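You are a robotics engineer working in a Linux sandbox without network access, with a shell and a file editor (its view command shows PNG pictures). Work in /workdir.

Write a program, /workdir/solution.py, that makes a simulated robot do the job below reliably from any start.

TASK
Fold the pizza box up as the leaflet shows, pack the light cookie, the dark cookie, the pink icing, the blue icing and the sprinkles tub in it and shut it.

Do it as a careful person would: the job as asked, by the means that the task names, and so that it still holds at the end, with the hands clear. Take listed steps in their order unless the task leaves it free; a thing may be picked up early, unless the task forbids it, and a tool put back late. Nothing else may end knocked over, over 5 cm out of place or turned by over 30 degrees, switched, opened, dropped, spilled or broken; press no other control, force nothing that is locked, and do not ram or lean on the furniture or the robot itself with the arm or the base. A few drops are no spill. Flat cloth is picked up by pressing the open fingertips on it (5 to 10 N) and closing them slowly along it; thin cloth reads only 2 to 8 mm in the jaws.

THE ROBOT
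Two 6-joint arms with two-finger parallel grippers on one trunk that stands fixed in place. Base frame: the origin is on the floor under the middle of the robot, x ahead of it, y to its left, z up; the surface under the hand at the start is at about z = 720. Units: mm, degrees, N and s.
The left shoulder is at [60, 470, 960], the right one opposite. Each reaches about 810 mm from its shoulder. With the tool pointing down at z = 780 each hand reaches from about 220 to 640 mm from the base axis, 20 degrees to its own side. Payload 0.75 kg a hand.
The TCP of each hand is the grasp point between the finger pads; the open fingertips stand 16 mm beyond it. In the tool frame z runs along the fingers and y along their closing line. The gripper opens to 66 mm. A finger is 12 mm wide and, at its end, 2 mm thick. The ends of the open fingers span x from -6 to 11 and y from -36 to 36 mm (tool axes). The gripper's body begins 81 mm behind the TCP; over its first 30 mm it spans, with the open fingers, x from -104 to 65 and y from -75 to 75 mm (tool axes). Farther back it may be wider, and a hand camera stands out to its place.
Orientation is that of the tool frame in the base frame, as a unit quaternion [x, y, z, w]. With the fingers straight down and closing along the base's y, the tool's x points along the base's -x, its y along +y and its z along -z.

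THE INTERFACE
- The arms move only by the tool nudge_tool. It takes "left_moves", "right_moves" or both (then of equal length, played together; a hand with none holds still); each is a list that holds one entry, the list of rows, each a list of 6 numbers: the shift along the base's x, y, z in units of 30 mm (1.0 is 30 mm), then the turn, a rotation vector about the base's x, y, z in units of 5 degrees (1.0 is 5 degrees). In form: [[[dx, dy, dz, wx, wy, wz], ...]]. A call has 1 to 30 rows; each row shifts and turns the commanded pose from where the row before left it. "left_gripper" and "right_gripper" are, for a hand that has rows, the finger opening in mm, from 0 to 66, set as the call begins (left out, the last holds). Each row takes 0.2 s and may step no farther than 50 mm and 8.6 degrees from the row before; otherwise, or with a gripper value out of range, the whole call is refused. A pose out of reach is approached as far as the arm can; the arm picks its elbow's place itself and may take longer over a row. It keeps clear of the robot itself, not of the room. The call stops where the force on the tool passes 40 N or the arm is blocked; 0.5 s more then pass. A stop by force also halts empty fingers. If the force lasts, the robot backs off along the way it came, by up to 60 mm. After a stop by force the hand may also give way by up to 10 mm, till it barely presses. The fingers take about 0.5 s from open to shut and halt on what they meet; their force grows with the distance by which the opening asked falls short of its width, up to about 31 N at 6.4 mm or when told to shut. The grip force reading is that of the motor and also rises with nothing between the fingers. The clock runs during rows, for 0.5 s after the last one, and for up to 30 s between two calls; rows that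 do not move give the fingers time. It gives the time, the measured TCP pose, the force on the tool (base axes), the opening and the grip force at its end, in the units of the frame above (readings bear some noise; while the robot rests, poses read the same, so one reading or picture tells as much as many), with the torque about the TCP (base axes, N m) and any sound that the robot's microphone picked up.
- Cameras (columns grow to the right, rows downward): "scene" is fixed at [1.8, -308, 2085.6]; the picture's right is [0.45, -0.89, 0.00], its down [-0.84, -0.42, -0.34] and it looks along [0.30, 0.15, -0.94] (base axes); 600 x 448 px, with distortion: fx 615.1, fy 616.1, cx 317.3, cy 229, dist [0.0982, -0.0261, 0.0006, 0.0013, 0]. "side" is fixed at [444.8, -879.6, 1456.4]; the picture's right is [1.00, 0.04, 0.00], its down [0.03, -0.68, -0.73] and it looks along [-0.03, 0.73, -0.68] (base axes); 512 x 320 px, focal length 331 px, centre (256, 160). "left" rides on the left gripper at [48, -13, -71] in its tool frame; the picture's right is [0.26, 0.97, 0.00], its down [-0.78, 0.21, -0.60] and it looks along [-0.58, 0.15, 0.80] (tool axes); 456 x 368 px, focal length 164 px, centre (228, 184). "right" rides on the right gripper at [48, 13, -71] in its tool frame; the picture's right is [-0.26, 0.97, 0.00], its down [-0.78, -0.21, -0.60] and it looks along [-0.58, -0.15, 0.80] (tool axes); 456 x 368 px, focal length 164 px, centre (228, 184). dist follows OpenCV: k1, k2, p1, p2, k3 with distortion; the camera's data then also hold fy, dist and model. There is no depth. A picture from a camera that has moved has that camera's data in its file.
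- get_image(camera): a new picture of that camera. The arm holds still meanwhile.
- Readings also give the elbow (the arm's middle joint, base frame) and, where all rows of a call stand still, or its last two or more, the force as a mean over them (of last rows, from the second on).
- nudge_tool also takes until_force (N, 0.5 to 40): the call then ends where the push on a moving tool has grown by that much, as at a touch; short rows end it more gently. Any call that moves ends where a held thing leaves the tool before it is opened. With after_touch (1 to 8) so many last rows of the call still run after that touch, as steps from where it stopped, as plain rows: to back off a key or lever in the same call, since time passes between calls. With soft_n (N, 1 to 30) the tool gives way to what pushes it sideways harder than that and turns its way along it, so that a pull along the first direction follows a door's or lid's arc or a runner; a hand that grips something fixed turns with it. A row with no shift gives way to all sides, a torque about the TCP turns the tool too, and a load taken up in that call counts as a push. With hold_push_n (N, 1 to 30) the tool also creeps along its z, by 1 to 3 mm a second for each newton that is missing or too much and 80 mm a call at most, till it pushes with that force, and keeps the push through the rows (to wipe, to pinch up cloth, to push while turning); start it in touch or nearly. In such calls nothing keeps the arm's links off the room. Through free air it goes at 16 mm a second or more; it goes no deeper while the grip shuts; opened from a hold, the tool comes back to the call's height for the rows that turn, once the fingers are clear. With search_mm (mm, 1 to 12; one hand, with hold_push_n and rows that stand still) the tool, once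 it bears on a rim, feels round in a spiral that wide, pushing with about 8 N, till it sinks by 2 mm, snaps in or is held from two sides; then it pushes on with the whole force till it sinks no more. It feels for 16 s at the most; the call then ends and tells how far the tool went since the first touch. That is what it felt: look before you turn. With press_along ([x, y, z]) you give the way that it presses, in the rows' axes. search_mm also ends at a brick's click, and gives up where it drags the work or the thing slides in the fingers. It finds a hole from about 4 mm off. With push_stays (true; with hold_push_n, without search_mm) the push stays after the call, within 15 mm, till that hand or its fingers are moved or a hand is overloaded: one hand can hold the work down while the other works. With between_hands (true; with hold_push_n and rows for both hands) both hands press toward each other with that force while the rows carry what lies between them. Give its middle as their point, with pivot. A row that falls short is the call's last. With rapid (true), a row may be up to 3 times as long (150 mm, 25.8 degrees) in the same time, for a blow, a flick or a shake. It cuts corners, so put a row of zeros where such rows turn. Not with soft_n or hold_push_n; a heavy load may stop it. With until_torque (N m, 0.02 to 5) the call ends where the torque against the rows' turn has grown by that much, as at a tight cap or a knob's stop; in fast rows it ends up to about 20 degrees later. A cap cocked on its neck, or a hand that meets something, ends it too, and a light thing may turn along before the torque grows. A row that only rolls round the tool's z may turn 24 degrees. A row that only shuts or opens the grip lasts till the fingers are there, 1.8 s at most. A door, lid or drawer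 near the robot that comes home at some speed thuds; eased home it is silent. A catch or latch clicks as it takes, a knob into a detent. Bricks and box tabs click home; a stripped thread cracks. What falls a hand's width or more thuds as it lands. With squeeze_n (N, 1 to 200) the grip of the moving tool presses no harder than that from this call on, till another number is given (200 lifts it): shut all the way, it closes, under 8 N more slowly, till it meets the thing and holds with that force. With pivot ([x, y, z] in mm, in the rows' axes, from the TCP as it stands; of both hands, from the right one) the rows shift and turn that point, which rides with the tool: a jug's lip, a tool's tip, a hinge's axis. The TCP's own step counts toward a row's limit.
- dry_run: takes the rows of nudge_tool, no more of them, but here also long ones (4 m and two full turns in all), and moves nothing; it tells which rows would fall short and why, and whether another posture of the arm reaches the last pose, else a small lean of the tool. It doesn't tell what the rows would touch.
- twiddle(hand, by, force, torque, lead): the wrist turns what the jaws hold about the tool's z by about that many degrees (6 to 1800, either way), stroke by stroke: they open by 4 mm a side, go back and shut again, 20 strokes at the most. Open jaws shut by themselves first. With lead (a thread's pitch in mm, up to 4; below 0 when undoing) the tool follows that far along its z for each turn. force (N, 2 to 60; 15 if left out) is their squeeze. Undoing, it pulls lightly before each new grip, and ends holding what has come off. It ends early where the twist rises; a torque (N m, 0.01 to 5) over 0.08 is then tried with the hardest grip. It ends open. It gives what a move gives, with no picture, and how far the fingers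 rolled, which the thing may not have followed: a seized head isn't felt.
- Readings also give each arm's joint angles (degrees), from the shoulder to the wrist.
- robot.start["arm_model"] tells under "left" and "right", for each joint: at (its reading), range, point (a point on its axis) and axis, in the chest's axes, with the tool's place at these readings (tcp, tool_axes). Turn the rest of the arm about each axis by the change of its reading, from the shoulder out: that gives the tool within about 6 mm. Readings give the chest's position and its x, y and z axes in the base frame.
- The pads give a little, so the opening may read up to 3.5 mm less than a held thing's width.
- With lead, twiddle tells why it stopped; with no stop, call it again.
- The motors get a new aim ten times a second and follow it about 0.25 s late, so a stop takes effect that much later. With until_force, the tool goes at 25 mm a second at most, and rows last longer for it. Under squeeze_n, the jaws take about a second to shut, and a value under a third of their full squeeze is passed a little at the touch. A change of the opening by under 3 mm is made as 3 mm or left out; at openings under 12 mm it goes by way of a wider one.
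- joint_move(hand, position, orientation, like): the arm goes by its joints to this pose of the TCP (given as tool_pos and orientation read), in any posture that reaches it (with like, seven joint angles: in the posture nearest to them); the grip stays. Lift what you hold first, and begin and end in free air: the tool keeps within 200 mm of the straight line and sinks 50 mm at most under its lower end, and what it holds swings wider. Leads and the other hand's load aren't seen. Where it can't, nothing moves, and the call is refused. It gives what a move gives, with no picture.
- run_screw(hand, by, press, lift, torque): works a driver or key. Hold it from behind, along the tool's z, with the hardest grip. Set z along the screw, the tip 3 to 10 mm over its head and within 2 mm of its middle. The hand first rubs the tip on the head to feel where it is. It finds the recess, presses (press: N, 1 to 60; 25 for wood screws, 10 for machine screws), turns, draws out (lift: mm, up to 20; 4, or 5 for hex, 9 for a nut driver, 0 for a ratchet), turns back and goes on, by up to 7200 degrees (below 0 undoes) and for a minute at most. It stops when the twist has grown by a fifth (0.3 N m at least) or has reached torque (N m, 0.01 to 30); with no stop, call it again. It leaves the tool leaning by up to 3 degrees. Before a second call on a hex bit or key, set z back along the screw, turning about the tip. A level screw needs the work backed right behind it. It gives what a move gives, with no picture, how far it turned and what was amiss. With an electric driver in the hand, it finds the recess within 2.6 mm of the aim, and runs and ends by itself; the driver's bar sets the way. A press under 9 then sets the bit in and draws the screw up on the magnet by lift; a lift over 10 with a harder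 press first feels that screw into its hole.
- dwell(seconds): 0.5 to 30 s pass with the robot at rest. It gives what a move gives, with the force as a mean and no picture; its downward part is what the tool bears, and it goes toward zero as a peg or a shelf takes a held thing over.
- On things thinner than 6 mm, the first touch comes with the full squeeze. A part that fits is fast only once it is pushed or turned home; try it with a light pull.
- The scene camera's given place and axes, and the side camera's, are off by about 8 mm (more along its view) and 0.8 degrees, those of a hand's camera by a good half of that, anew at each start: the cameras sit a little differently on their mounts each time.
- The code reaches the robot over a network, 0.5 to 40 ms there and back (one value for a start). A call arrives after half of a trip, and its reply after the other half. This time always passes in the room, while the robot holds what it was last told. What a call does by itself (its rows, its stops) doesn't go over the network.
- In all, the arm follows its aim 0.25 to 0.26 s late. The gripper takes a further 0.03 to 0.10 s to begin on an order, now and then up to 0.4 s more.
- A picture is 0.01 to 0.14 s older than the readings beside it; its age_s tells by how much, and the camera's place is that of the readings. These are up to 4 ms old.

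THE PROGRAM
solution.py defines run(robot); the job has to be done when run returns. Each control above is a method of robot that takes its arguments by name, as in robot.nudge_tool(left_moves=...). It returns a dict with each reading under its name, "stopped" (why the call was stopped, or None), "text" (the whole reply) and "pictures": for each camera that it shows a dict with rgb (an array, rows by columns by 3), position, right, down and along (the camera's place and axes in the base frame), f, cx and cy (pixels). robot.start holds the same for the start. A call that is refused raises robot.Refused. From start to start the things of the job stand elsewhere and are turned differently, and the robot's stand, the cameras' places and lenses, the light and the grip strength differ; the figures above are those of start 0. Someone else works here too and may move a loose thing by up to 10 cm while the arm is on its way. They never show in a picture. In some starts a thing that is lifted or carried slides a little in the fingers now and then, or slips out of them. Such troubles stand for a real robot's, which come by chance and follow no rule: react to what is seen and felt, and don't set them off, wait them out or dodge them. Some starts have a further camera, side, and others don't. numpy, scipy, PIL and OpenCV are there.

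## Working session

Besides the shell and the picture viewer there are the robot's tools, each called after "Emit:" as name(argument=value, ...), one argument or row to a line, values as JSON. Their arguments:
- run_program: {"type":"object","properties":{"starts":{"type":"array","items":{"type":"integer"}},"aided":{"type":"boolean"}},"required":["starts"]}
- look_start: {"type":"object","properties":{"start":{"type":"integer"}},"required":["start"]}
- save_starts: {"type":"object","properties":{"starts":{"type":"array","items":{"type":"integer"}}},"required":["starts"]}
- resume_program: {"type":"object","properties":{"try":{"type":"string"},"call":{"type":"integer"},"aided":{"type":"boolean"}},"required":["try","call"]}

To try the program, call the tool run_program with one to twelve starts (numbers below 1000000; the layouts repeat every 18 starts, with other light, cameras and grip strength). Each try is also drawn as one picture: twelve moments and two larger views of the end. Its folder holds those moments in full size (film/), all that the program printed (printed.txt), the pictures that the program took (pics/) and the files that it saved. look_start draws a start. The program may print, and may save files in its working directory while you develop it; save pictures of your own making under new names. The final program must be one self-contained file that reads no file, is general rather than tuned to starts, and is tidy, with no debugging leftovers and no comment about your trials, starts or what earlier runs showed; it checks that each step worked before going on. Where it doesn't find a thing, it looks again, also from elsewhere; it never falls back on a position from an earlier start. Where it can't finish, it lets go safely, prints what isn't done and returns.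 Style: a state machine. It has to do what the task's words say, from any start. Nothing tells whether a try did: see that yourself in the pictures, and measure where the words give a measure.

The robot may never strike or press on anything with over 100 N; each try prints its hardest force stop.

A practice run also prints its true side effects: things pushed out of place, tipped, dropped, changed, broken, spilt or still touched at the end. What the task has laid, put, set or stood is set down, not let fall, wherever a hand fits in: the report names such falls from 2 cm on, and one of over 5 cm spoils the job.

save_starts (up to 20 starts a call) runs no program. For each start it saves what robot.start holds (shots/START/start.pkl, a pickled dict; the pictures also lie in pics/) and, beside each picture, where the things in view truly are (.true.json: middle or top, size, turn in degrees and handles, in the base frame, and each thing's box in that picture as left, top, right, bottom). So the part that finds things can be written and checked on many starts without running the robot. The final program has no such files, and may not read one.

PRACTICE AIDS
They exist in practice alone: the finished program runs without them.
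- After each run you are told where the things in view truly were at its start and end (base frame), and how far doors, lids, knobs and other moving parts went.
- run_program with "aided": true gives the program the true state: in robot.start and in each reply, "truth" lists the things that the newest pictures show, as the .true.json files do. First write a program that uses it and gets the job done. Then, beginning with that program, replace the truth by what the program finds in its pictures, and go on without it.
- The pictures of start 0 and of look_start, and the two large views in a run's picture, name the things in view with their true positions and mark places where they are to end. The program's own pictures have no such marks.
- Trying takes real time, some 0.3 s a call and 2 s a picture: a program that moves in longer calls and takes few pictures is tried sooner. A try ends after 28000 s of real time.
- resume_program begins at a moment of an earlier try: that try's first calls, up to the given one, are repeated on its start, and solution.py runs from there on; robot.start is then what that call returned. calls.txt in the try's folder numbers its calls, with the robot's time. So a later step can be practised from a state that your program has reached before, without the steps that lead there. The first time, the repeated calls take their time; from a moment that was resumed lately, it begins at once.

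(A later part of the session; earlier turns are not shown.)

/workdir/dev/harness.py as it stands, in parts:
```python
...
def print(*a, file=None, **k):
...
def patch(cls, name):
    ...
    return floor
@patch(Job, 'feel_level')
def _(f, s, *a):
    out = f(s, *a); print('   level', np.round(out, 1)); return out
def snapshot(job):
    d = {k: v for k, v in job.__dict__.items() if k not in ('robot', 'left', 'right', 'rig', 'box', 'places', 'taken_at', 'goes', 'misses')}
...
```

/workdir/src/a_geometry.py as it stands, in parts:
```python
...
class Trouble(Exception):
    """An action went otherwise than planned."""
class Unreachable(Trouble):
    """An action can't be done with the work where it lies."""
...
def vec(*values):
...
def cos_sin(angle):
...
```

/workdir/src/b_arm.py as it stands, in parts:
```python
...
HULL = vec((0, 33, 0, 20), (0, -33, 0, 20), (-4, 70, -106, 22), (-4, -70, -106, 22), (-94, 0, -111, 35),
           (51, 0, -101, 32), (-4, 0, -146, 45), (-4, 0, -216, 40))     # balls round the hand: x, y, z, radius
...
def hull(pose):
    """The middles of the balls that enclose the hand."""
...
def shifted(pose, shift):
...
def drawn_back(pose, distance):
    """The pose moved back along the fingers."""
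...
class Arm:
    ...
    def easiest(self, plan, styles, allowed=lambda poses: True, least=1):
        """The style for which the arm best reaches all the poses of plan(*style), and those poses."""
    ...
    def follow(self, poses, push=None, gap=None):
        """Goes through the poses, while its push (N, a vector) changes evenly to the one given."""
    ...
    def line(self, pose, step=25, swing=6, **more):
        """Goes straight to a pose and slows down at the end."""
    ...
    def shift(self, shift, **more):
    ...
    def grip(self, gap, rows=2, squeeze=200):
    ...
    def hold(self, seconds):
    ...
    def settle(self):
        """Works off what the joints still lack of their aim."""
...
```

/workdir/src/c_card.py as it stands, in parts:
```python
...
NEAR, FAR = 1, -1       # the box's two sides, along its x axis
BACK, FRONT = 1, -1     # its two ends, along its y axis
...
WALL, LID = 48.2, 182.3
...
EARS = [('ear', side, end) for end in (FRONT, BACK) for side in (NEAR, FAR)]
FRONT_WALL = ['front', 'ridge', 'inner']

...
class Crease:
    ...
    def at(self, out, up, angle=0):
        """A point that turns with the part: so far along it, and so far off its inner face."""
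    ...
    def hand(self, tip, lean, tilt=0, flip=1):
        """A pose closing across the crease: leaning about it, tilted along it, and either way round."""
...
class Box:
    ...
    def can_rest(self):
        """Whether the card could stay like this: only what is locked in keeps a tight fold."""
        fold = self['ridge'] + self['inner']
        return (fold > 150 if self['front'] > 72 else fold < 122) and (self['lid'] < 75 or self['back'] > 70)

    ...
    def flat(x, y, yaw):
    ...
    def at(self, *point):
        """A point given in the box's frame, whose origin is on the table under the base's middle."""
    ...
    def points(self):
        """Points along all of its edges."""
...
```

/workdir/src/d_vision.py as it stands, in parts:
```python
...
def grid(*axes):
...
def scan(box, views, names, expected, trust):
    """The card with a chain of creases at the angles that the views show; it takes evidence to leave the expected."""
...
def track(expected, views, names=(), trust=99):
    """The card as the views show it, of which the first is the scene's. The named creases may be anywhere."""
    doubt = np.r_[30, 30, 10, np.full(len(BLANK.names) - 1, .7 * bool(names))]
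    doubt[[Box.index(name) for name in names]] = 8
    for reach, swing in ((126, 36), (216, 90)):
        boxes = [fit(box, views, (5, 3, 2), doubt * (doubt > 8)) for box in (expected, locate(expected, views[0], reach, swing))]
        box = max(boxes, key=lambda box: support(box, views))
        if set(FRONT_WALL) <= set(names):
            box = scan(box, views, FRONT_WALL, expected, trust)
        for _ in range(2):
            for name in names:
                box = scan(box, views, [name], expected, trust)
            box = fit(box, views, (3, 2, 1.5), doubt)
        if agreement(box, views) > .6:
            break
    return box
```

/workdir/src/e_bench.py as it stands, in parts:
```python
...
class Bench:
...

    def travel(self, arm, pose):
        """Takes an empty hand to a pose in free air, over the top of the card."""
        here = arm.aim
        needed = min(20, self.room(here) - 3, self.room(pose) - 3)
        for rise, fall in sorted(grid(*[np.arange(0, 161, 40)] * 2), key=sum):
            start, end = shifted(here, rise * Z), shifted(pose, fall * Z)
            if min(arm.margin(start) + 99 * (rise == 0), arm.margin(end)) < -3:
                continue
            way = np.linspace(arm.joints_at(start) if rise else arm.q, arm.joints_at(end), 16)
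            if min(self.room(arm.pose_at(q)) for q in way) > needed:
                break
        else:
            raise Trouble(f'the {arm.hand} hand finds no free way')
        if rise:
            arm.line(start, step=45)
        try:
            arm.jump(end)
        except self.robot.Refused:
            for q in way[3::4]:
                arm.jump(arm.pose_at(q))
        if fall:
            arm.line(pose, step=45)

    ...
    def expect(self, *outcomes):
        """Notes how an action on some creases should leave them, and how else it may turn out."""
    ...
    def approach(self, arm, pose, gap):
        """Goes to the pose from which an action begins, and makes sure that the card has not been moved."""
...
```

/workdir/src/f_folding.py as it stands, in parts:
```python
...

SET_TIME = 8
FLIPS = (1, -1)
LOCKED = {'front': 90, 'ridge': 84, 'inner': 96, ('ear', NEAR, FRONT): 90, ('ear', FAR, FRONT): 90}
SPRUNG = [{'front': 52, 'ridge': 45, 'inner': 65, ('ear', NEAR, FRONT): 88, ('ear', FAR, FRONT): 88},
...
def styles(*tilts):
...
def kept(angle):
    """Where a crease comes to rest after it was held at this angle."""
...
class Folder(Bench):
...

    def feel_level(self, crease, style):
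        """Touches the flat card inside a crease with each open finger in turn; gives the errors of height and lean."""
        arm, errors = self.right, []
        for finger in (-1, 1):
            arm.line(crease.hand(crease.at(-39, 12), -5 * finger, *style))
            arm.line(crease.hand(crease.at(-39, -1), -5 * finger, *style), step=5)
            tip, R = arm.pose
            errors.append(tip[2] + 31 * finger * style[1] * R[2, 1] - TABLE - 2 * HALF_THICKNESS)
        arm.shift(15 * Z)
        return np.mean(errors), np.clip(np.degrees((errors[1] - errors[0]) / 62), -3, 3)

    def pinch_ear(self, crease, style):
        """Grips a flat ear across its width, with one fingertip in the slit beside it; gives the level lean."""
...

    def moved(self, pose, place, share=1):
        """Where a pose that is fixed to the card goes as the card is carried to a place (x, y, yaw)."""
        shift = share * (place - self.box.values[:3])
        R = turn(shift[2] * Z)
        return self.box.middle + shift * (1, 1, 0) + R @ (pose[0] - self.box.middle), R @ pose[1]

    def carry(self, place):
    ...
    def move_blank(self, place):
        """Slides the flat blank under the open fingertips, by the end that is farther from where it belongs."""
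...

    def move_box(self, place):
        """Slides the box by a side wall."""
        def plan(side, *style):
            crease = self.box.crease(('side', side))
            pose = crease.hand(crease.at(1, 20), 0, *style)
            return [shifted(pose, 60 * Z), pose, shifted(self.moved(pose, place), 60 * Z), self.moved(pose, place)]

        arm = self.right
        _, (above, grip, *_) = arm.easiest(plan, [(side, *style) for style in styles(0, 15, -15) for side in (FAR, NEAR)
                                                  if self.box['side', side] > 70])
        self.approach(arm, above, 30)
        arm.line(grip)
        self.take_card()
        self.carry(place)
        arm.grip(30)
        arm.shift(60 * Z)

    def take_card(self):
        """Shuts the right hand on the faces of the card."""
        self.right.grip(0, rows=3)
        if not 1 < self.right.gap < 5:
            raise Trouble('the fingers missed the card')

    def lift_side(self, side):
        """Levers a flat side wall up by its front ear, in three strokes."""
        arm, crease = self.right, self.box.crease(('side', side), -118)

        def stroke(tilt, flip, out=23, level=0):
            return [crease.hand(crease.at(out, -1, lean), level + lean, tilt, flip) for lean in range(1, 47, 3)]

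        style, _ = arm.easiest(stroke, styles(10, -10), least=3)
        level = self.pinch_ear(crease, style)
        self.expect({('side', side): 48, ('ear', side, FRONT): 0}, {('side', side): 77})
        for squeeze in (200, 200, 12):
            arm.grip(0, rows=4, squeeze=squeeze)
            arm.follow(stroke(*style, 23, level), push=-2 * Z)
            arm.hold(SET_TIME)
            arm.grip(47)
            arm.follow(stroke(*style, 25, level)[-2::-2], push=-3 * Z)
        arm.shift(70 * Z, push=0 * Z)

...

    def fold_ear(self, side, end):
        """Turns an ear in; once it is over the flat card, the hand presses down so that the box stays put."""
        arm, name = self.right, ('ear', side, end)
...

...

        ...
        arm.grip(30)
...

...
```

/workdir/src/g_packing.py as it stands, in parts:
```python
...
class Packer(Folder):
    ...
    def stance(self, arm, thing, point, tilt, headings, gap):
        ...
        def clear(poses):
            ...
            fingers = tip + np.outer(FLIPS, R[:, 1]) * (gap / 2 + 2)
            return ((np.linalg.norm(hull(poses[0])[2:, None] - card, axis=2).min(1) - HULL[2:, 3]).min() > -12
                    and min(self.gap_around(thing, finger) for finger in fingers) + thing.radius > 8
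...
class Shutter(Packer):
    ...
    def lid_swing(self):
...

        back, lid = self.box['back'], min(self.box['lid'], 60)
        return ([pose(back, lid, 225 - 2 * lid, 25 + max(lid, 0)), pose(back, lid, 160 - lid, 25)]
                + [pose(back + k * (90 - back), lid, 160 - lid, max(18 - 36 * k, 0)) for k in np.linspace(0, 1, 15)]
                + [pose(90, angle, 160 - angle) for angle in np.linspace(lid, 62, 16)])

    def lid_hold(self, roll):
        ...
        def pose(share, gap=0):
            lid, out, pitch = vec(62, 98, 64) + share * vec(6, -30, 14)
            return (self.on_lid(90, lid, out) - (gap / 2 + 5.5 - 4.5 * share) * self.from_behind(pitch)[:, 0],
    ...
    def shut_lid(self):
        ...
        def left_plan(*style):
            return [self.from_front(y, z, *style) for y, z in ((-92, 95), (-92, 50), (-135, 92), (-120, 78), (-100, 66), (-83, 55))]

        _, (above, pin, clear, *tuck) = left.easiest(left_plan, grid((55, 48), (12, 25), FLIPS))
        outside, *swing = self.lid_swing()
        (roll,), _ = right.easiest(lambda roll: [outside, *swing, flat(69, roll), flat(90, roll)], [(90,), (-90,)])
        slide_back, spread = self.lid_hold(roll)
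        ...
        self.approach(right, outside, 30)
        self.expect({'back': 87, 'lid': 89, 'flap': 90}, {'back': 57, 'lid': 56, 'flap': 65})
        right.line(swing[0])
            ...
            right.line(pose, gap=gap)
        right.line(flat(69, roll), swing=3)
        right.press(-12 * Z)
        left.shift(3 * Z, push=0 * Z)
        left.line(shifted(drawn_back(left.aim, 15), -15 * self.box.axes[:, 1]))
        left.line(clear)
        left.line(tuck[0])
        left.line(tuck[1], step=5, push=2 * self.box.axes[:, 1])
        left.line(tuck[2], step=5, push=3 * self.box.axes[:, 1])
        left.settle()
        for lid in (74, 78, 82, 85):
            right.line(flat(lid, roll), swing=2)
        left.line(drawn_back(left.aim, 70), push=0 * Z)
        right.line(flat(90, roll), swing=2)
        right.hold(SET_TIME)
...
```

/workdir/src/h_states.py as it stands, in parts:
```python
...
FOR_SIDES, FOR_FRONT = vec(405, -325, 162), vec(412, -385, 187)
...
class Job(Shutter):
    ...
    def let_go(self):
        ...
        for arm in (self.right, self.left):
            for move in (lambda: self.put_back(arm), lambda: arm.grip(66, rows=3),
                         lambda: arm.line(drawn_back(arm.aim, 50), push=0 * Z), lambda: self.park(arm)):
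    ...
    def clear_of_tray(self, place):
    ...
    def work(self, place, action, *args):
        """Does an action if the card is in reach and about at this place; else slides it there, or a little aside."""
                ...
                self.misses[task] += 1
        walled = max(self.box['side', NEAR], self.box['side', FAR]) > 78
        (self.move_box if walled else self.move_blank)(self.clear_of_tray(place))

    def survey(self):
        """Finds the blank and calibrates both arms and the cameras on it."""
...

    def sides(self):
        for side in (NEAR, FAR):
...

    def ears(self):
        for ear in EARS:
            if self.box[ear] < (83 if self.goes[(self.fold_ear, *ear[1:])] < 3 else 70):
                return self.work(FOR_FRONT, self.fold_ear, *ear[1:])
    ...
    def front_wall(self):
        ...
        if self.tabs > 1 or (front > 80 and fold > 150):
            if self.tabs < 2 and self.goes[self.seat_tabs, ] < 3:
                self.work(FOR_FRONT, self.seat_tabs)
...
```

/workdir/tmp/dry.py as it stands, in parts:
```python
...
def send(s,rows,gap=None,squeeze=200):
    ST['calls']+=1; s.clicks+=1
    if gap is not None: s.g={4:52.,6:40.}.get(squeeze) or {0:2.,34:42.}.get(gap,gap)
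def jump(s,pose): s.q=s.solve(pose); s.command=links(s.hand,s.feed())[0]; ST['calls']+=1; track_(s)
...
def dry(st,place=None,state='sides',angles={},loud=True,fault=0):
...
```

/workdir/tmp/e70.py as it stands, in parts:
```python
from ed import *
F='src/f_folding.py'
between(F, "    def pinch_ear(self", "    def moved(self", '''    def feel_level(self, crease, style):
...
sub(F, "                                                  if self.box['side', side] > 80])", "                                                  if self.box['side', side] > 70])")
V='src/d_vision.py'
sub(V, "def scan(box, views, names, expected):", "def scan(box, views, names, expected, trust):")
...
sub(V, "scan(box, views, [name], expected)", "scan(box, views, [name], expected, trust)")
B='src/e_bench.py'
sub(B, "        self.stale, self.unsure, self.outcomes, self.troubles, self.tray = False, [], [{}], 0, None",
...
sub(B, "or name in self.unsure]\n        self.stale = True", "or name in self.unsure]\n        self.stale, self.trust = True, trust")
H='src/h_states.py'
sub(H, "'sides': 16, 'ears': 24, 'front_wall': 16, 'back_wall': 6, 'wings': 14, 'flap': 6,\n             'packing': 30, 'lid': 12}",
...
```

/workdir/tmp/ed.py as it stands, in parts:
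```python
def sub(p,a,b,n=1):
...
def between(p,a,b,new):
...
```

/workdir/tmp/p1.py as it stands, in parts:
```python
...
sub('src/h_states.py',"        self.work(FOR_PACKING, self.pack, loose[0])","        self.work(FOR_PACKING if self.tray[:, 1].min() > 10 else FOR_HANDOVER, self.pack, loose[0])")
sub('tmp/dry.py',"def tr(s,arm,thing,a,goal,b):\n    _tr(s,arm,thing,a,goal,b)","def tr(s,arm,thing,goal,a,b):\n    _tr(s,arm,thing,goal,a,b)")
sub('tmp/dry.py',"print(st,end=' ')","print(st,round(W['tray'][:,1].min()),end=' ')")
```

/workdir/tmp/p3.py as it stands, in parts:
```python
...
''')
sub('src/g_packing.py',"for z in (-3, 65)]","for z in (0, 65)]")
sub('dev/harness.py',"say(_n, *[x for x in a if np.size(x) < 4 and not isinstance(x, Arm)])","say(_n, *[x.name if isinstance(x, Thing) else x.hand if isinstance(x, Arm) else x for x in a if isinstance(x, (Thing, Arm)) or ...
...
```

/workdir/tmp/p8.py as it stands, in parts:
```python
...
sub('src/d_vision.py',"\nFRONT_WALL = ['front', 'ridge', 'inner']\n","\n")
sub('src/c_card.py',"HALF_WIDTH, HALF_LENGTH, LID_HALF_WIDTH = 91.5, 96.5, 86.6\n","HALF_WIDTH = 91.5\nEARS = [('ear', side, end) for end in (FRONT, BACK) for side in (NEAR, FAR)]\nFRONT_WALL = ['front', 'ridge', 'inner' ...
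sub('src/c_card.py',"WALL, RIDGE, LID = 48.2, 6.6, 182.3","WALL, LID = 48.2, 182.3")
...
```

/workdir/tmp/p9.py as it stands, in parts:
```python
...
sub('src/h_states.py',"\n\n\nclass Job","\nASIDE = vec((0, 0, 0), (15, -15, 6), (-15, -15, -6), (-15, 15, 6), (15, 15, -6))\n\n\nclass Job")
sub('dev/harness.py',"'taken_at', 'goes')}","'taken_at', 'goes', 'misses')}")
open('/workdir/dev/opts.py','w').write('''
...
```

```bash
cd /workdir/tmp; cat > e71.py <<'EOF'
from ed import *
F='src/f_folding.py'
between(F, "    def feel_level(self", "    def moved(self", "")
between(F, "    def move_box(self", "    def take_card(self", '''    def move_box(self, place):
        """Slides the box by a side wall."""
        def plan(along, lean, side, *style):
            crease = self.box.crease(('side', side), along)
            pose = crease.hand(crease.at(1, 20), lean, *style)
            return [drawn_back(pose, 60), pose, drawn_back(self.moved(pose, place), 60), self.moved(pose, place)]

        arm = self.right
        walls = [side for side in (FAR, NEAR) if self.box['side', side] > 70]
        grips = [(along, lean, side, *style) for along, lean in ((0, 0), (-55, 0), (0, 14), (-55, 14))
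                 for style in styles(0, 15, -15) for side in walls]
        _, (above, grip, out, _) = arm.easiest(plan, grips, lambda poses: self.body_room(poses[0]) > 0 < self.body_room(poses[1]))
        self.approach(arm, above, 30)
        arm.line(grip)
        self.take_card()
        self.carry(place)
        arm.grip(30)
        arm.line(out)

    def move_card(self, place):
        with suppress(Unreachable):
            return self.move_box(place)
        if self.box['front'] > 80:
            raise Unreachable('the right hand finds no wall to slide the box by')
        self.move_blank(place)

''')
between(F, "    def lift_side(self", "    def fold_ear(self", '''    def pinch_ear(self, crease, style, angle):
        """Grips an ear across its width: one fingertip slides over the flat card until it catches the ear's edge."""
        arm, cos = self.right, cos_sin(angle)[0]

        def pose(out, up, lean):
            return crease.hand(crease.at(out * cos, up), lean, *style)

        for out, lean in ((23.5, -2), (25, -.5), (22, -3.5)):
            arm.line(pose(out, 7, lean), push=0 * Z)
            arm.settle()
            arm.line(pose(out, 0, lean), push=-7 * Z)
            arm.grip(42 * cos - 8, rows=3, squeeze=12)
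            if arm.gap > 44 * cos:
                arm.grip(42 * cos - 8)
            if (39.5 * cos if angle < 30 else 1) < arm.gap < 44 * cos + angle / 10:
                arm.line(pose(23.5, -1.5, 0))
                arm.grip(0, rows=3, squeeze=200 if angle < 30 else 12)
                return
            arm.grip(60)
        raise Trouble('the fingers missed the ear')

    def lift_side(self, side):
        """Levers a side wall half-way up by its front ear, stroke by stroke."""
        arm, crease, angle = self.right, self.box.crease(('side', side), -118), max(self.box['side', side], 0)

        def plan(*style):
            stroke = [crease.hand(crease.at(23, -1, lean), lean, *style) for lean in range(1, 47, 3)]
            return [crease.hand(crease.at(22, 55), -2, *style), drawn_back(stroke[-1], 25)] + stroke

        style, (above, off, *stroke) = arm.easiest(plan, styles(10, -10))
        self.approach(arm, above, 60)
        self.expect({('side', side): 48, ('ear', side, FRONT): 0}, {('side', side): 75}, {('side', side): 22})
        while angle < HALF_UP:
            self.pinch_ear(crease, style, angle)
            arm.follow(stroke, push=-2 * Z)
            arm.hold(SET_TIME)
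            angle = kept(46 + np.degrees(np.arccos(min(arm.gap / 41.6, 1))) * (angle > 5))
            arm.grip(47)
            arm.line(off, push=0 * Z)
            arm.line(above, gap=60)

    def stand_side(self, side):
        """Takes a side wall by its middle and bends it inward: low down at first; once it stands, by its top and hard."""
        arm, crease, angle = self.right, self.box.crease(('side', side)), self.box['side', side]
        stands = angle > 65
        radius, top, push, gap = (34, 56, 9, 30) if stands else (21, 42, 3, 60)
        tip = crease.at(radius, 0, angle) if stands else crease.at(max(12, WALL * cos_sin(angle)[0] - 22), 14)
        aside = ((tip - crease.at(0, radius, -12)) @ crease.out) * crease.out

        def plan(*style):
            around = crease.hand(tip, -12, *style)
            return [shifted(around, 55 * Z), around] + [crease.hand(crease.at(0, radius, lean) + aside, lean, *style)
                                                        for lean in np.linspace(-12, top, 14)]

        _, (above, around, *bend) = arm.easiest(plan, styles(0, 12, -12, 22, -22))
        self.approach(arm, above, gap)
        self.expect(*({('side', side): rest, ('ear', side, FRONT): ears, ('ear', side, BACK): ears}
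                      for rest, ears in (((87, -10), (83, 0)) if stands else ((75, 0), (angle, 0)))))
        arm.line(around)
        arm.grip(30)
        arm.line(shifted(bend[0], 5 * Z * (not stands)), gap=0)
        self.take_card()
        arm.follow(bend[1:], push=-push * Z)
        arm.hold(SET_TIME + 2)
        arm.follow(bend[:1:-1], push=0 * Z)
        arm.grip(30, rows=3)
        arm.shift(60 * Z)

''')
sub(F, "SET_TIME = 8\n", "SET_TIME = 8\nHALF_UP = 43        # from this angle on, a side wall can be taken by its faces\n")
B='src/e_bench.py'
sub(B, "    def travel(self, arm, pose):", '''    def body_room(self, pose):
        """How far the hand's body, without its fingers, would be from the card."""
        return (np.linalg.norm(hull(pose)[2:, None] - self.box.points(), axis=2).min(1) - HULL[2:, 3]).min()

    def travel(self, arm, pose):''')
G='src/g_packing.py'
sub(G, "((np.linalg.norm(hull(poses[0])[2:, None] - card, axis=2).min(1) - HULL[2:, 3]).min() > -12", "(self.body_room(poses[0]) > -10")
sub(G, "np.linspace(lid, 62, 16)", "np.linspace(lid, 58, 16)")
sub(G, "min(self.box['lid'], 60)", "min(self.box['lid'], 56)")
sub(G, "vec(62, 98, 64) + share * vec(6, -30, 14)", "vec(58, 102, 63) + share * vec(2, -34, 7)")
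sub(G, "((-92, 95), (-92, 50), (-135, 92), (-120, 78), (-100, 66), (-83, 55))", "((-92, 95), (-92, 50), (-140, 100), (-110, 91), (-93, 75), (-83, 70))")
sub(G, "grid((55, 48), (12, 25), FLIPS)", "grid((48, 54), (12, 25), FLIPS)")
sub(G, "flat(69, roll), flat(90, roll)]", "flat(61, roll), flat(90, roll)]")
sub(G, "        right.line(flat(69, roll), swing=3)\n", "        right.line(flat(61, roll), swing=3)\n")
sub(G, "        left.line(clear)\n", "        left.line(clear)\n        right.line(flat(74, roll), swing=2)\n")
sub(G, "for lid in (74, 78, 82, 85):", "for lid in (77, 80):")
sub(G, "        left.line(drawn_back(left.aim, 70), push=0 * Z)\n", "        left.line(shifted(drawn_back(left.aim, 50), -20 * self.box.axes[:, 1]), push=0 * Z)\n")
sub(G, "{'back': 57, 'lid': 56, 'flap': 65})", "{'back': 48, 'lid': 42, 'flap': 65})")
C='src/c_card.py'
sub(C, "(self['lid'] < 75 or self['back'] > 70)", "(self['lid'] > 72) == (self['back'] > 72)")
sub(C, "FRONT_WALL = ['front', 'ridge', 'inner']", "CHAINS = ['front', 'ridge', 'inner'], ['back', 'lid']")
V='src/d_vision.py'
sub(V, '''        if set(FRONT_WALL) <= set(names):
            box = scan(box, views, FRONT_WALL, expected, trust)
''', '''        for chain in CHAINS:
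            if set(chain) <= set(names):
                box = scan(box, views, chain, expected, trust)
''')
H='src/h_states.py'
between(H, "        walled = max(", "    def survey(self", "        self.move_card(self.clear_of_tray(place))\n\n")
between(H, "    def sides(self", "    def ears(self", '''    def tries(self, *task):
        return self.goes[task] + self.misses[task] // 2

    def sides(self):
        for side in (NEAR, FAR):
            angle = self.box['side', side]
            if angle < HALF_UP:
                return self.work(FOR_SIDES, self.lift_side, side)
            if angle < (85, 84, 82, 79, 74)[min(self.tries(self.stand_side, side), 4)]:
                return self.work(FOR_SIDES, self.stand_side, side)
        return 'ears'

''')
sub(H, "self.goes[(self.fold_ear, *ear[1:])]", "self.tries(self.fold_ear, *ear[1:])")
sub(H, "self.goes[self.seat_tabs, ]", "self.tries(self.seat_tabs)")
sub(H, "lambda: arm.grip(66, rows=3),", "lambda: arm.grip(min(arm.gap + 22 * (arm.gap > .8), 66), rows=3),")
sub('dev/harness.py', '''@patch(Job, 'feel_level')
def _(f, s, *a):
    out = f(s, *a); print('   level', np.round(out, 1)); return out
''', '')
sub('tmp/dry.py', "s.g={4:52.,6:40.}.get(squeeze) or {0:2.,34:42.}.get(gap,gap)", "s.g={4:52.,6:40.}.get(squeeze) or (gap+8 if squeeze==12 and gap else s.g if gap==0 and 20<s.gap<43 and s.gap!=30 and s.gap!=34 and s.gap!=40 else {0:2.}.get(gap,gap))")
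EOF
python3 e71.py; python3 dry.py | uniq | cut -c1-1200; sed -n '/def lid_swing/,/def press_lid/p' ../src/g_packing.py
```

```text
15 -106 lift_s[1] m8 z17 x510; move_b[405, -331] m26 z71 x558; stand_[1] m17 z20 x517; stand_[1] m12 z-0 x555; lift_s[-1] m5 z17 x650; stand_[-1] m17 z25 x619; stand_[-1] m19 z-2 x616; move_b[412, -385] m29 z90 x596; fold_e[1, -1] m15 z93 x483; fold_e[-1, -1] m24 z95 x585; fold_e[1, 1] m15 z93 x505; fold_e[-1, 1] m28 z95 x615; tip_ov[-1] m19 z9 x469; raise_[] m13 z1 x504; roll_f[] m23 z28 x547; lock_f[] m25 z81 x531; level_[] m31 z99 x529; tip_ov[1] m21 z7 x523; move_b[365, -231] m29 z90 x596; fold_w[-1] m10 z17 x553; move_b[405, -227] m22 z69 x595; fold_w[1] m12 z12 x534; move_b[402, -223] m23 z69 x595; fold_f[] m5 z18 x590; packR t14 m11 z55 x529; packR t0 m16 z70 x529; packR t26 m11 z37 x547; packR t14 m16 z55 x529; packR t26 m9 z37 x563; shut_l[] m9 z-8 x549; press_[] m31 z99 x523; -> done 473 {('stand_side', 'U', '1'): 1, ('move_box', 'U', '[ 405. -331.  16'): 1, ('fold_flap', 'U', ''): 1}
    def lid_swing(self):
        """The poses in which the fingers get behind the lid and push it two thirds shut."""
        def pose(back, lid, out, off=0):
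            pitch = np.interp(back + lid, (90, 180), (40, 75))
            R = self.from_behind(pitch)
            return self.on_lid(back, lid, out, off) - np.interp(back + lid - pitch, (80, 100), (5.5, -5.5)) * R[:, 0], R

        back, lid = self.box['back'], min(self.box['lid'], 56)
        return ([pose(back, lid, 225 - 2 * lid, 25 + max(lid, 0)), pose(back, lid, 160 - lid, 25)]
                + [pose(back + k * (90 - back), lid, 160 - lid, max(18 - 36 * k, 0)) for k in np.linspace(0, 1, 15)]
                + [pose(90, angle, 160 - angle) for angle in np.linspace(lid, 58, 16)])

    def lid_hold(self, roll):
        """The poses in which the fingers slide to the lid's hinge and spread there."""
        def pose(share, gap=0):
            lid, out, pitch = vec(58, 102, 63) + share * vec(2, -34, 7)
            return (self.on_lid(90, lid, out) - (gap / 2 + 5.5 - 4.5 * share) * self.from_behind(pitch)[:, 0],
                    self.from_behind(pitch, share * roll))

        return [pose(share) for share in np.linspace(0, 1, 16)], {gap: pose(1, gap) for gap in (15, 30, 45, 60)}

    def shut_lid(self):
        left, right = self.left, self.right

        def flat(lid, roll):
            return self.on_lid(89, lid + 1, 37), self.from_behind(lid, roll)

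        def left_plan(*style):
            return [self.from_front(y, z, *style) for y, z in ((-92, 95), (-92, 50), (-140, 100), (-110, 91), (-93, 75), (-83, 70))]

        _, (above, pin, clear, *tuck) = left.easiest(left_plan, grid((48, 54), (12, 25), FLIPS))
        outside, *swing = self.lid_swing()
        (roll,), _ = right.easiest(lambda roll: [outside, *swing, flat(61, roll), flat(90, roll)], [(90,), (-90,)])
        slide_back, spread = self.lid_hold(roll)
        self.approach(left, above, 0)
        left.line(pin, step=15)
        left.press(-10 * Z)
        self.approach(right, outside, 30)
        self.expect({'back': 87, 'lid': 89, 'flap': 90}, {'back': 48, 'lid': 42, 'flap': 65})
        right.line(swing[0])
        right.follow(swing[1:])
        right.grip(0)
        right.follow(slide_back, push=-2 * Z)
        for gap, pose in spread.items():
            right.line(pose, gap=gap)
        right.line(flat(61, roll), swing=3)
        right.press(-12 * Z)
        left.shift(3 * Z, push=0 * Z)
        left.line(shifted(drawn_back(left.aim, 15), -15 * self.box.axes[:, 1]))
        left.line(clear)
        right.line(flat(74, roll), swing=2)
        left.line(tuck[0])
        left.line(tuck[1], step=5, push=2 * self.box.axes[:, 1])
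        left.line(tuck[2], step=5, push=3 * self.box.axes[:, 1])
        left.settle()
        for lid in (77, 80):
            right.line(flat(lid, roll), swing=2)
        left.line(shifted(drawn_back(left.aim, 50), -20 * self.box.axes[:, 1]), push=0 * Z)
        right.line(flat(90, roll), swing=2)
        right.hold(SET_TIME)
        right.shift(70 * Z, push=0 * Z)
        self.park(left)

    def press_lid(self):
```

```bash
cd /workdir && wc -l src/*.py dev/*.py && cat dev/opts.py && cat dev/mk.sh && cat dev/l.sh && ls
```

```text
    77 src/a_geometry.py
   241 src/b_arm.py
   181 src/c_card.py
   291 src/d_vision.py
    53 src/d_with_things.py
   152 src/e_bench.py
   405 src/f_folding.py
   267 src/g_packing.py
   165 src/h_states.py
   122 dev/arm0.py
    32 dev/base0.py
    71 dev/base1.py
    15 dev/base2.py
    15 dev/cam0.py
    38 dev/dbg.py
    20 dev/e1.py
    27 dev/e2.py
    25 dev/e3.py
    18 dev/e4.py
    18 dev/e5.py
     3 dev/e6.py
     6 dev/e7.py
    44 dev/e8.py
    41 dev/e9.py
    54 dev/f1.py
    67 dev/fit0.py
   157 dev/harness.py
    22 dev/kin0.py
    13 dev/mont.py
     8 dev/o1.py
     8 dev/opts.py
   186 dev/prim0.py
    10 dev/z.py
  2852 total


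USE_TRUTH, EXTRA, STOP_AT = True, False, None
LOUD = 'move_blank move_box lift_side stand_side fold_ear tip_over raise_front roll_front lock_front seat_tabs level_ridge fold_wing fold_flap transfer shut_lid press_lid'.split()
VERBOSE = {'shut_lid': ('scene', 'back', 'lid', 'flap', ('wing', NEAR), ('wing', FAR)), 'transfer': True, 'lift_side': True,
           'lock_front': True}
def MAIN(job):
    job.run()
#!/bin/bash
cd /workdir; cat src/*.py dev/${1:-opts}.py dev/harness.py > solution.py; python3 -c "import ast;ast.parse(open('solution.py').read())"
#!/bin/bash
# usage: l.sh run [tail]; V=1 keeps the per-call lines
cd /workdir; for D in runs/$1*; do echo "== $D"; ( [ -n "$V" ] && cat $D/log.txt || grep -vE '^[0-9]+s#[0-9]+ [lr] \[' $D/log.txt ) | awk '{ if ($0 ~ /^   /) printf "%s", substr($0,3); else printf "\n%s", $0 } END {print ""}' | sed -E 's/ +/ /g; s/\[ /[/g; s/ \]/]/g; s/moved /m/g; s/ err \[[^]]*\]//g; s/^[0-9]+s//; s/\.[0-9]{5,}//; s/\. / /g; s/\.\]/]/g; s/ \(right hand\): the held thing left.*is now the/ slip/' | cut -c1-190 | uniq | tail -n ${2:-100}; done
dev
pics
runs
shots
solution.py
src
start0
tmp
```

```bash
cd /workdir && cat src/a_geometry.py src/b_arm.py
```

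```text
"""Fold a pizza box from its flat blank, pack five things from the tray into it and shut it.

The robot first calibrates its arms and cameras on the flat blank. From then on a hinged model of
the card is fitted to the pictures after every action, and a state machine picks the next action
from what it sees. Units are mm, degrees, N and s.
"""
from collections import Counter, namedtuple
from contextlib import suppress

import cv2
import numpy as np
from scipy.spatial.transform import Rotation


# ---------------------------------------------------------------------------------------- geometry

X, Y, Z = np.eye(3)
TABLE = 720.
DOWN = np.diag([-1., 1., -1.])


class Trouble(Exception):
    """An action went otherwise than planned."""


class Unreachable(Trouble):
    """An action can't be done with the work where it lies."""


class Slipped(Trouble):
    """What the fingers held has left them."""


def vec(*values):
    return np.array(values, float)


def unit(v):
    return v / np.linalg.norm(v, axis=-1, keepdims=True)


def cos_sin(angle):
    return np.cos(np.radians(angle)), np.sin(np.radians(angle))


def turn(v):
    """The rotation matrix of a rotation vector."""
    return cv2.Rodrigues(np.radians(v))[0]


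def turn_of(R):
    """The rotation vector of a rotation matrix."""
    return np.degrees(Rotation.from_matrix(R).as_rotvec())


def tool_axes(closing, pointing):
    """The orientation of a hand whose fingers point and close along these directions."""
    z = unit(pointing)
    y = unit(closing - z * (closing @ z))
    return np.c_[np.cross(y, z), y, z]


def slide(direction):
    """The twist of a shift by one millimetre."""
    return np.r_[direction, 0, 0, 0]


def spin(axis, point):
    """The twist of a turn by one degree about an axis through a point."""
    return np.radians(np.r_[np.cross(point, axis), axis])


def freedoms(R, point):
    """The six twists along and about the axes of a frame."""
    return [slide(axis) for axis in R.T] + [spin(axis, point) for axis in R.T]


# ---------------------------------------------------------------------------------------- the arms
# A pose is (the point between the fingertips, the tool's axes). An arm's fault is the errors of its
# six joints' zeros, then the shift and the turn of its foot.

SHOULDER = {'left': vec(60, 470, 960), 'right': vec(60, -470, 960)}
JOINT_SIGN = {'left': vec(-1, 1, 1, -1, 1, -1), 'right': np.ones(6)}
UPPER_ARM, FOREARM, HAND = vec(59.62, 0, 299.98), 300., 199.8
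TIP = vec(4, 0, 16)
FAULTLESS = np.zeros(12)
FLANGE = np.array([[0, 0, 1], [0, 1, 0], [-1, 0, 0.]])
LOWEST, HIGHEST = vec(-170, -100, 5, -170, 12, -172), vec(170, 67, 170, 170, 123, 172)
HULL = vec((0, 33, 0, 20), (0, -33, 0, 20), (-4, 70, -106, 22), (-4, -70, -106, 22), (-94, 0, -111, 35),
           (51, 0, -101, 32), (-4, 0, -146, 45), (-4, 0, -216, 40))     # balls round the hand: x, y, z, radius
HEADROOM = {'left': 20, 'right': -14}               # of the hand's body over the table; the left works over the tray
SAG = vec(0, .15, .13, .45, .45, 0)                 # degrees per N m of gravity
GIVE = vec(.35, .1, .11, .35, .5, 2.)               # degrees per N m of push
FRICTION = vec(.18, .45, .55, .22, .3, .25)         # degrees by which a moving joint trails


def links(hand, q, fault=FAULTLESS):
    """The pose at these joint readings, a point on each joint's axis, and the axes."""
    q, shoulder = q + fault[:6], SHOULDER[hand] + fault[6:9]
    waist = turn(fault[9:]) @ turn(q[0] * Z)
    upper = waist @ turn(q[1] * Y)
    fore = upper @ turn((q[2] - 90) * Y)
    rolled = fore @ turn(q[3] * X)
    flange = rolled @ turn(q[4] * Y) @ turn(q[5] * X)
    elbow = shoulder + upper @ UPPER_ARM
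    wrist = elbow + FOREARM * fore[:, 0]
    R = flange @ FLANGE
    return ((wrist + R @ (TIP + HAND * Z), R), np.array([shoulder] * 2 + [elbow] + [wrist] * 3),
            np.array([waist[:, 2], upper[:, 1], fore[:, 1], fore[:, 0], rolled[:, 1], flange[:, 0]]))


def joints_for(hand, pose, fault):
    """The joint readings that give a pose, or None where it is out of reach."""
    foot = turn(fault[9:]).T
    R = foot @ pose[1]
    wrist = foot @ (pose[0] - SHOULDER[hand] - fault[6:9]) - R @ (TIP + HAND * Z)
    out, span, upper = np.hypot(*wrist[:2]), np.linalg.norm(wrist), np.linalg.norm(UPPER_ARM)
    if not 100 < span < upper + FOREARM:
        return None
    rise = np.arctan2(wrist[2], out) + np.arccos((upper ** 2 + span ** 2 - FOREARM ** 2) / (2 * upper * span))
    waist, shoulder, pitch = np.degrees([np.arctan2(wrist[1], wrist[0]), np.arctan2(UPPER_ARM[2], UPPER_ARM[0]) - rise,
                                         np.arctan2(upper * np.sin(rise) - wrist[2], out - upper * np.cos(rise))])
    M = (turn(waist * Z) @ turn(pitch * Y)).T @ R @ FLANGE.T
    bends = np.arctan2(M[1, 0], -M[2, 0]), np.arccos(np.clip(M[0, 0], -1, 1)), np.arctan2(M[0, 1], M[0, 2])
    return vec(waist, shoulder, pitch + 90 - shoulder, *np.degrees(bends)) - fault[:6]


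def weight_torques(hand, q):
    """What the arm's own weight puts on each joint, in N m."""
    (_, R), points, axes = links(hand, q)
    shoulder, elbow, wrist = points[1:4]
    masses = ((.8, .3 * shoulder + .7 * elbow), (.8, .65 * elbow + .35 * wrist), (.32, .15 * elbow + .85 * wrist),
              (.41, wrist + 50 * R[:, 2]), (.45, wrist + 110 * R[:, 2] - 12 * R[:, 0]))
    torques = np.zeros(6)
    for last, (mass, centre) in enumerate(masses, 2):
        torques[:last] += (np.cross(centre - points[:last], -9.81e-3 * mass * Z) * axes[:last]).sum(1)
    return torques


def hull(pose):
    """The middles of the balls that enclose the hand."""
    return pose[0] + HULL[:, :3] @ pose[1].T


def shifted(pose, shift):
    return pose[0] + shift, pose[1]


def drawn_back(pose, distance):
    """The pose moved back along the fingers."""
    return shifted(pose, -distance * pose[1][:, 2])


def blend(first, last, share):
    """The pose that lies this share of the way between two."""
    return first[0] + share * (last[0] - first[0]), turn(share * turn_of(last[1] @ first[1].T)) @ first[1]


def between(first, last, count):
    return [blend(first, last, share) for share in np.linspace(0, 1, count)]


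class Arm:
    """Moves one hand, making up for its joints' zero errors, their sag and their friction."""

    def __init__(self, robot, hand, fault):
        self.robot, self.hand, self.fault, self.reading = robot, hand, fault, robot.start
        self.longer, self.clicks = 0., 0
        self.resume()

    def resume(self):
        """Takes the arm's measured posture as its aim."""
        self.q, self.way, self.trim, self.push = self.joints, np.zeros(6), np.zeros(6), np.zeros(3)
        self.command = links(self.hand, self.feed())[0]

    @property
    def joints(self):
        return np.delete(self.reading[self.hand + '_joint angles'], 2) * JOINT_SIGN[self.hand]

    @property
    def gap(self):
        return self.reading[self.hand + '_finger_gap']

    @property
    def pose(self):
        return self.pose_at(self.joints)

    @property
    def aim(self):
        return self.pose_at(self.q)

    def pose_at(self, q):
        return drawn_back(links(self.hand, q, self.fault)[0], -self.longer)

    def joints_at(self, pose):
        return joints_for(self.hand, drawn_back(pose, self.longer), self.fault)

    def margin(self, pose):
        """How far a pose is from the joints' limits and from the robot's frame; below 0 it can't be had."""
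        q = self.joints_at(pose)
        if q is None:
            return -99.
        x, y, z = hull(pose).T
        too_low = TABLE + HEADROOM[self.hand] - (z - HULL[:, 3])[2:].min()
        if too_low > 0:
            return -too_low / 2
        beam = np.hypot(np.maximum(x - 150, 0), np.maximum(z - 833, 0)) - 30
        pedestal = np.hypot(x - 60, y - SHOULDER[self.hand][1]) - 110
        trunk = np.hypot(np.maximum(x - 120, 0), np.maximum(abs(y) - 80, 0)) - 30
        return min((q - LOWEST).min(), (HIGHEST - q).min(), (np.array([beam, pedestal, trunk]) - HULL[:, 3]).min() / 2)

    def easiest(self, plan, styles, allowed=lambda poses: True, least=1):
        """The style for which the arm best reaches all the poses of plan(*style), and those poses."""
        best = None
        for style in styles:
            poses = plan(*style)
            if all(self.margin(pose) > least for pose in poses) and allowed(poses):
                best, least = (style, poses), min(map(self.margin, poses))
                if least > 22:
                    break
        if best is None:
            raise Unreachable(f'the {self.hand} hand finds no way to reach the work')
        return best

    def solve(self, pose):
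        if self.margin(pose) < -3:
            raise Trouble(f'the {self.hand} hand cannot reach {pose[0].round()}')
        return self.joints_at(pose)

    def feed(self):
        """The joint angles to ask for so that the arm comes to rest at its aim, with its push."""
        (tip, _), points, axes = links(self.hand, self.q)
        weight = weight_torques(self.hand, self.q)
        friction = FRICTION + vec(0, .085 * abs(weight[1]), 0, 0, 0, 0)
        push = np.cross(axes, tip - points) @ self.push / 1000
        return self.q - SAG * weight + friction * self.way + GIVE * push + self.trim

    def note(self, reading):
        self.reading = reading
        self.clicks += sum(line.count('click') for line in reading['text'].splitlines() if line.startswith('heard'))
        if reading['stopped']:
            self.resume()
            if 'left the tool' in reading['stopped']:
                raise Slipped(f'the {self.hand} hand has lost its hold')
            raise Trouble(f'the {self.hand} hand was stopped')

    def jump(self, pose):
        """Goes through free air by the joints."""
        q = self.solve(pose)
        self.q, self.way, self.trim, self.push = q, np.sign(q - self.joints), np.zeros(6), np.zeros(3)
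        asked = self.feed()
        tip, R = self.command = links(self.hand, asked)[0]
        self.note(self.robot.joint_move(
            hand=self.hand, position=(tip - R @ TIP).tolist(), orientation=Rotation.from_matrix(R).as_quat().tolist(),
            like=np.insert(asked * JOINT_SIGN[self.hand], 2, 0).tolist()))

    def rows(self):
        """The rows that lead from the last command to the present aim."""
        (tip, R), (last_tip, last_R) = links(self.hand, self.feed())[0], self.command
        shift, swing = tip - last_tip - (R - last_R) @ TIP, turn_of(R @ last_R.T)
        count = int(max(np.linalg.norm(shift) / 49, np.linalg.norm(swing) / 8.5)) + 1
        self.command = tip, R
        return [(np.r_[shift / 30, swing / 5] / count).tolist()] * count

    def send(self, rows, gap=None, squeeze=200):
        grip = {} if gap is None else {self.hand + '_gripper': float(gap), 'squeeze_n': squeeze}
        for k in range(0, len(rows), 30):
            self.note(self.robot.nudge_tool(**{self.hand + '_moves': [rows[k:k + 30]]}, **grip))

    def follow(self, poses, push=None, gap=None):
        """Goes through the poses, while its push (N, a vector) changes evenly to the one given."""
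        postures = [self.solve(pose) for pose in poses]
        pushes = np.linspace(self.push, self.push if push is None else push, len(poses) + 1)[1:]
        rows = []
        for q, self.push in zip(postures, pushes):
            self.q, self.way = q, np.clip(self.way + (q - self.q) / .05, -1, 1)
            rows += self.rows()
        self.send(rows, gap)

    def line(self, pose, step=25, swing=6, **more):
        """Goes straight to a pose and slows down at the end."""
        here = self.aim
        count = int(max(np.linalg.norm(pose[0] - here[0]) / step, np.linalg.norm(turn_of(pose[1] @ here[1].T)) / swing)) + 1
        shares = np.r_[1:count, count - .35, count - .08, count] / count if count > 1 else [1]
        self.follow([blend(here, pose, share) for share in shares], **more)

    def shift(self, shift, **more):
        self.line(shifted(self.aim, shift), **more)

    def press(self, push):
        self.follow([self.aim], push)

    def bear(self, poses, push):
        """Goes through the poses and keeps up the push by following the work as it yields; gives that shift."""
        way, sunk = unit(push), 0.
        for part in [poses[:1]] + [poses[k:k + 5] for k in range(0, len(poses), 5)]:
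            self.follow([shifted(pose, sunk * way) for pose in part], push)
            sunk = np.clip(sunk + (self.pose[0] - self.aim[0]) @ way, 0, 9)
        return sunk * way

    def grip(self, gap, rows=2, squeeze=200):
        self.send([[0.] * 6] * rows, gap, squeeze)

    def hold(self, seconds):
        self.note(self.robot.dwell(seconds=seconds))

    def settle(self):
        """Works off what the joints still lack of their aim."""
        for _ in range(3):
            miss = self.q - self.joints
            off = abs(miss) > .12 * vec(1, 1, 1, 2, 2, 4)
            if not off.any():
                return
            self.trim += np.where(off & (np.sign(miss) == np.sign(self.way)), .8 * miss, 0)
            self.way = np.where(off, np.sign(miss), self.way)
            self.send(self.rows())
```

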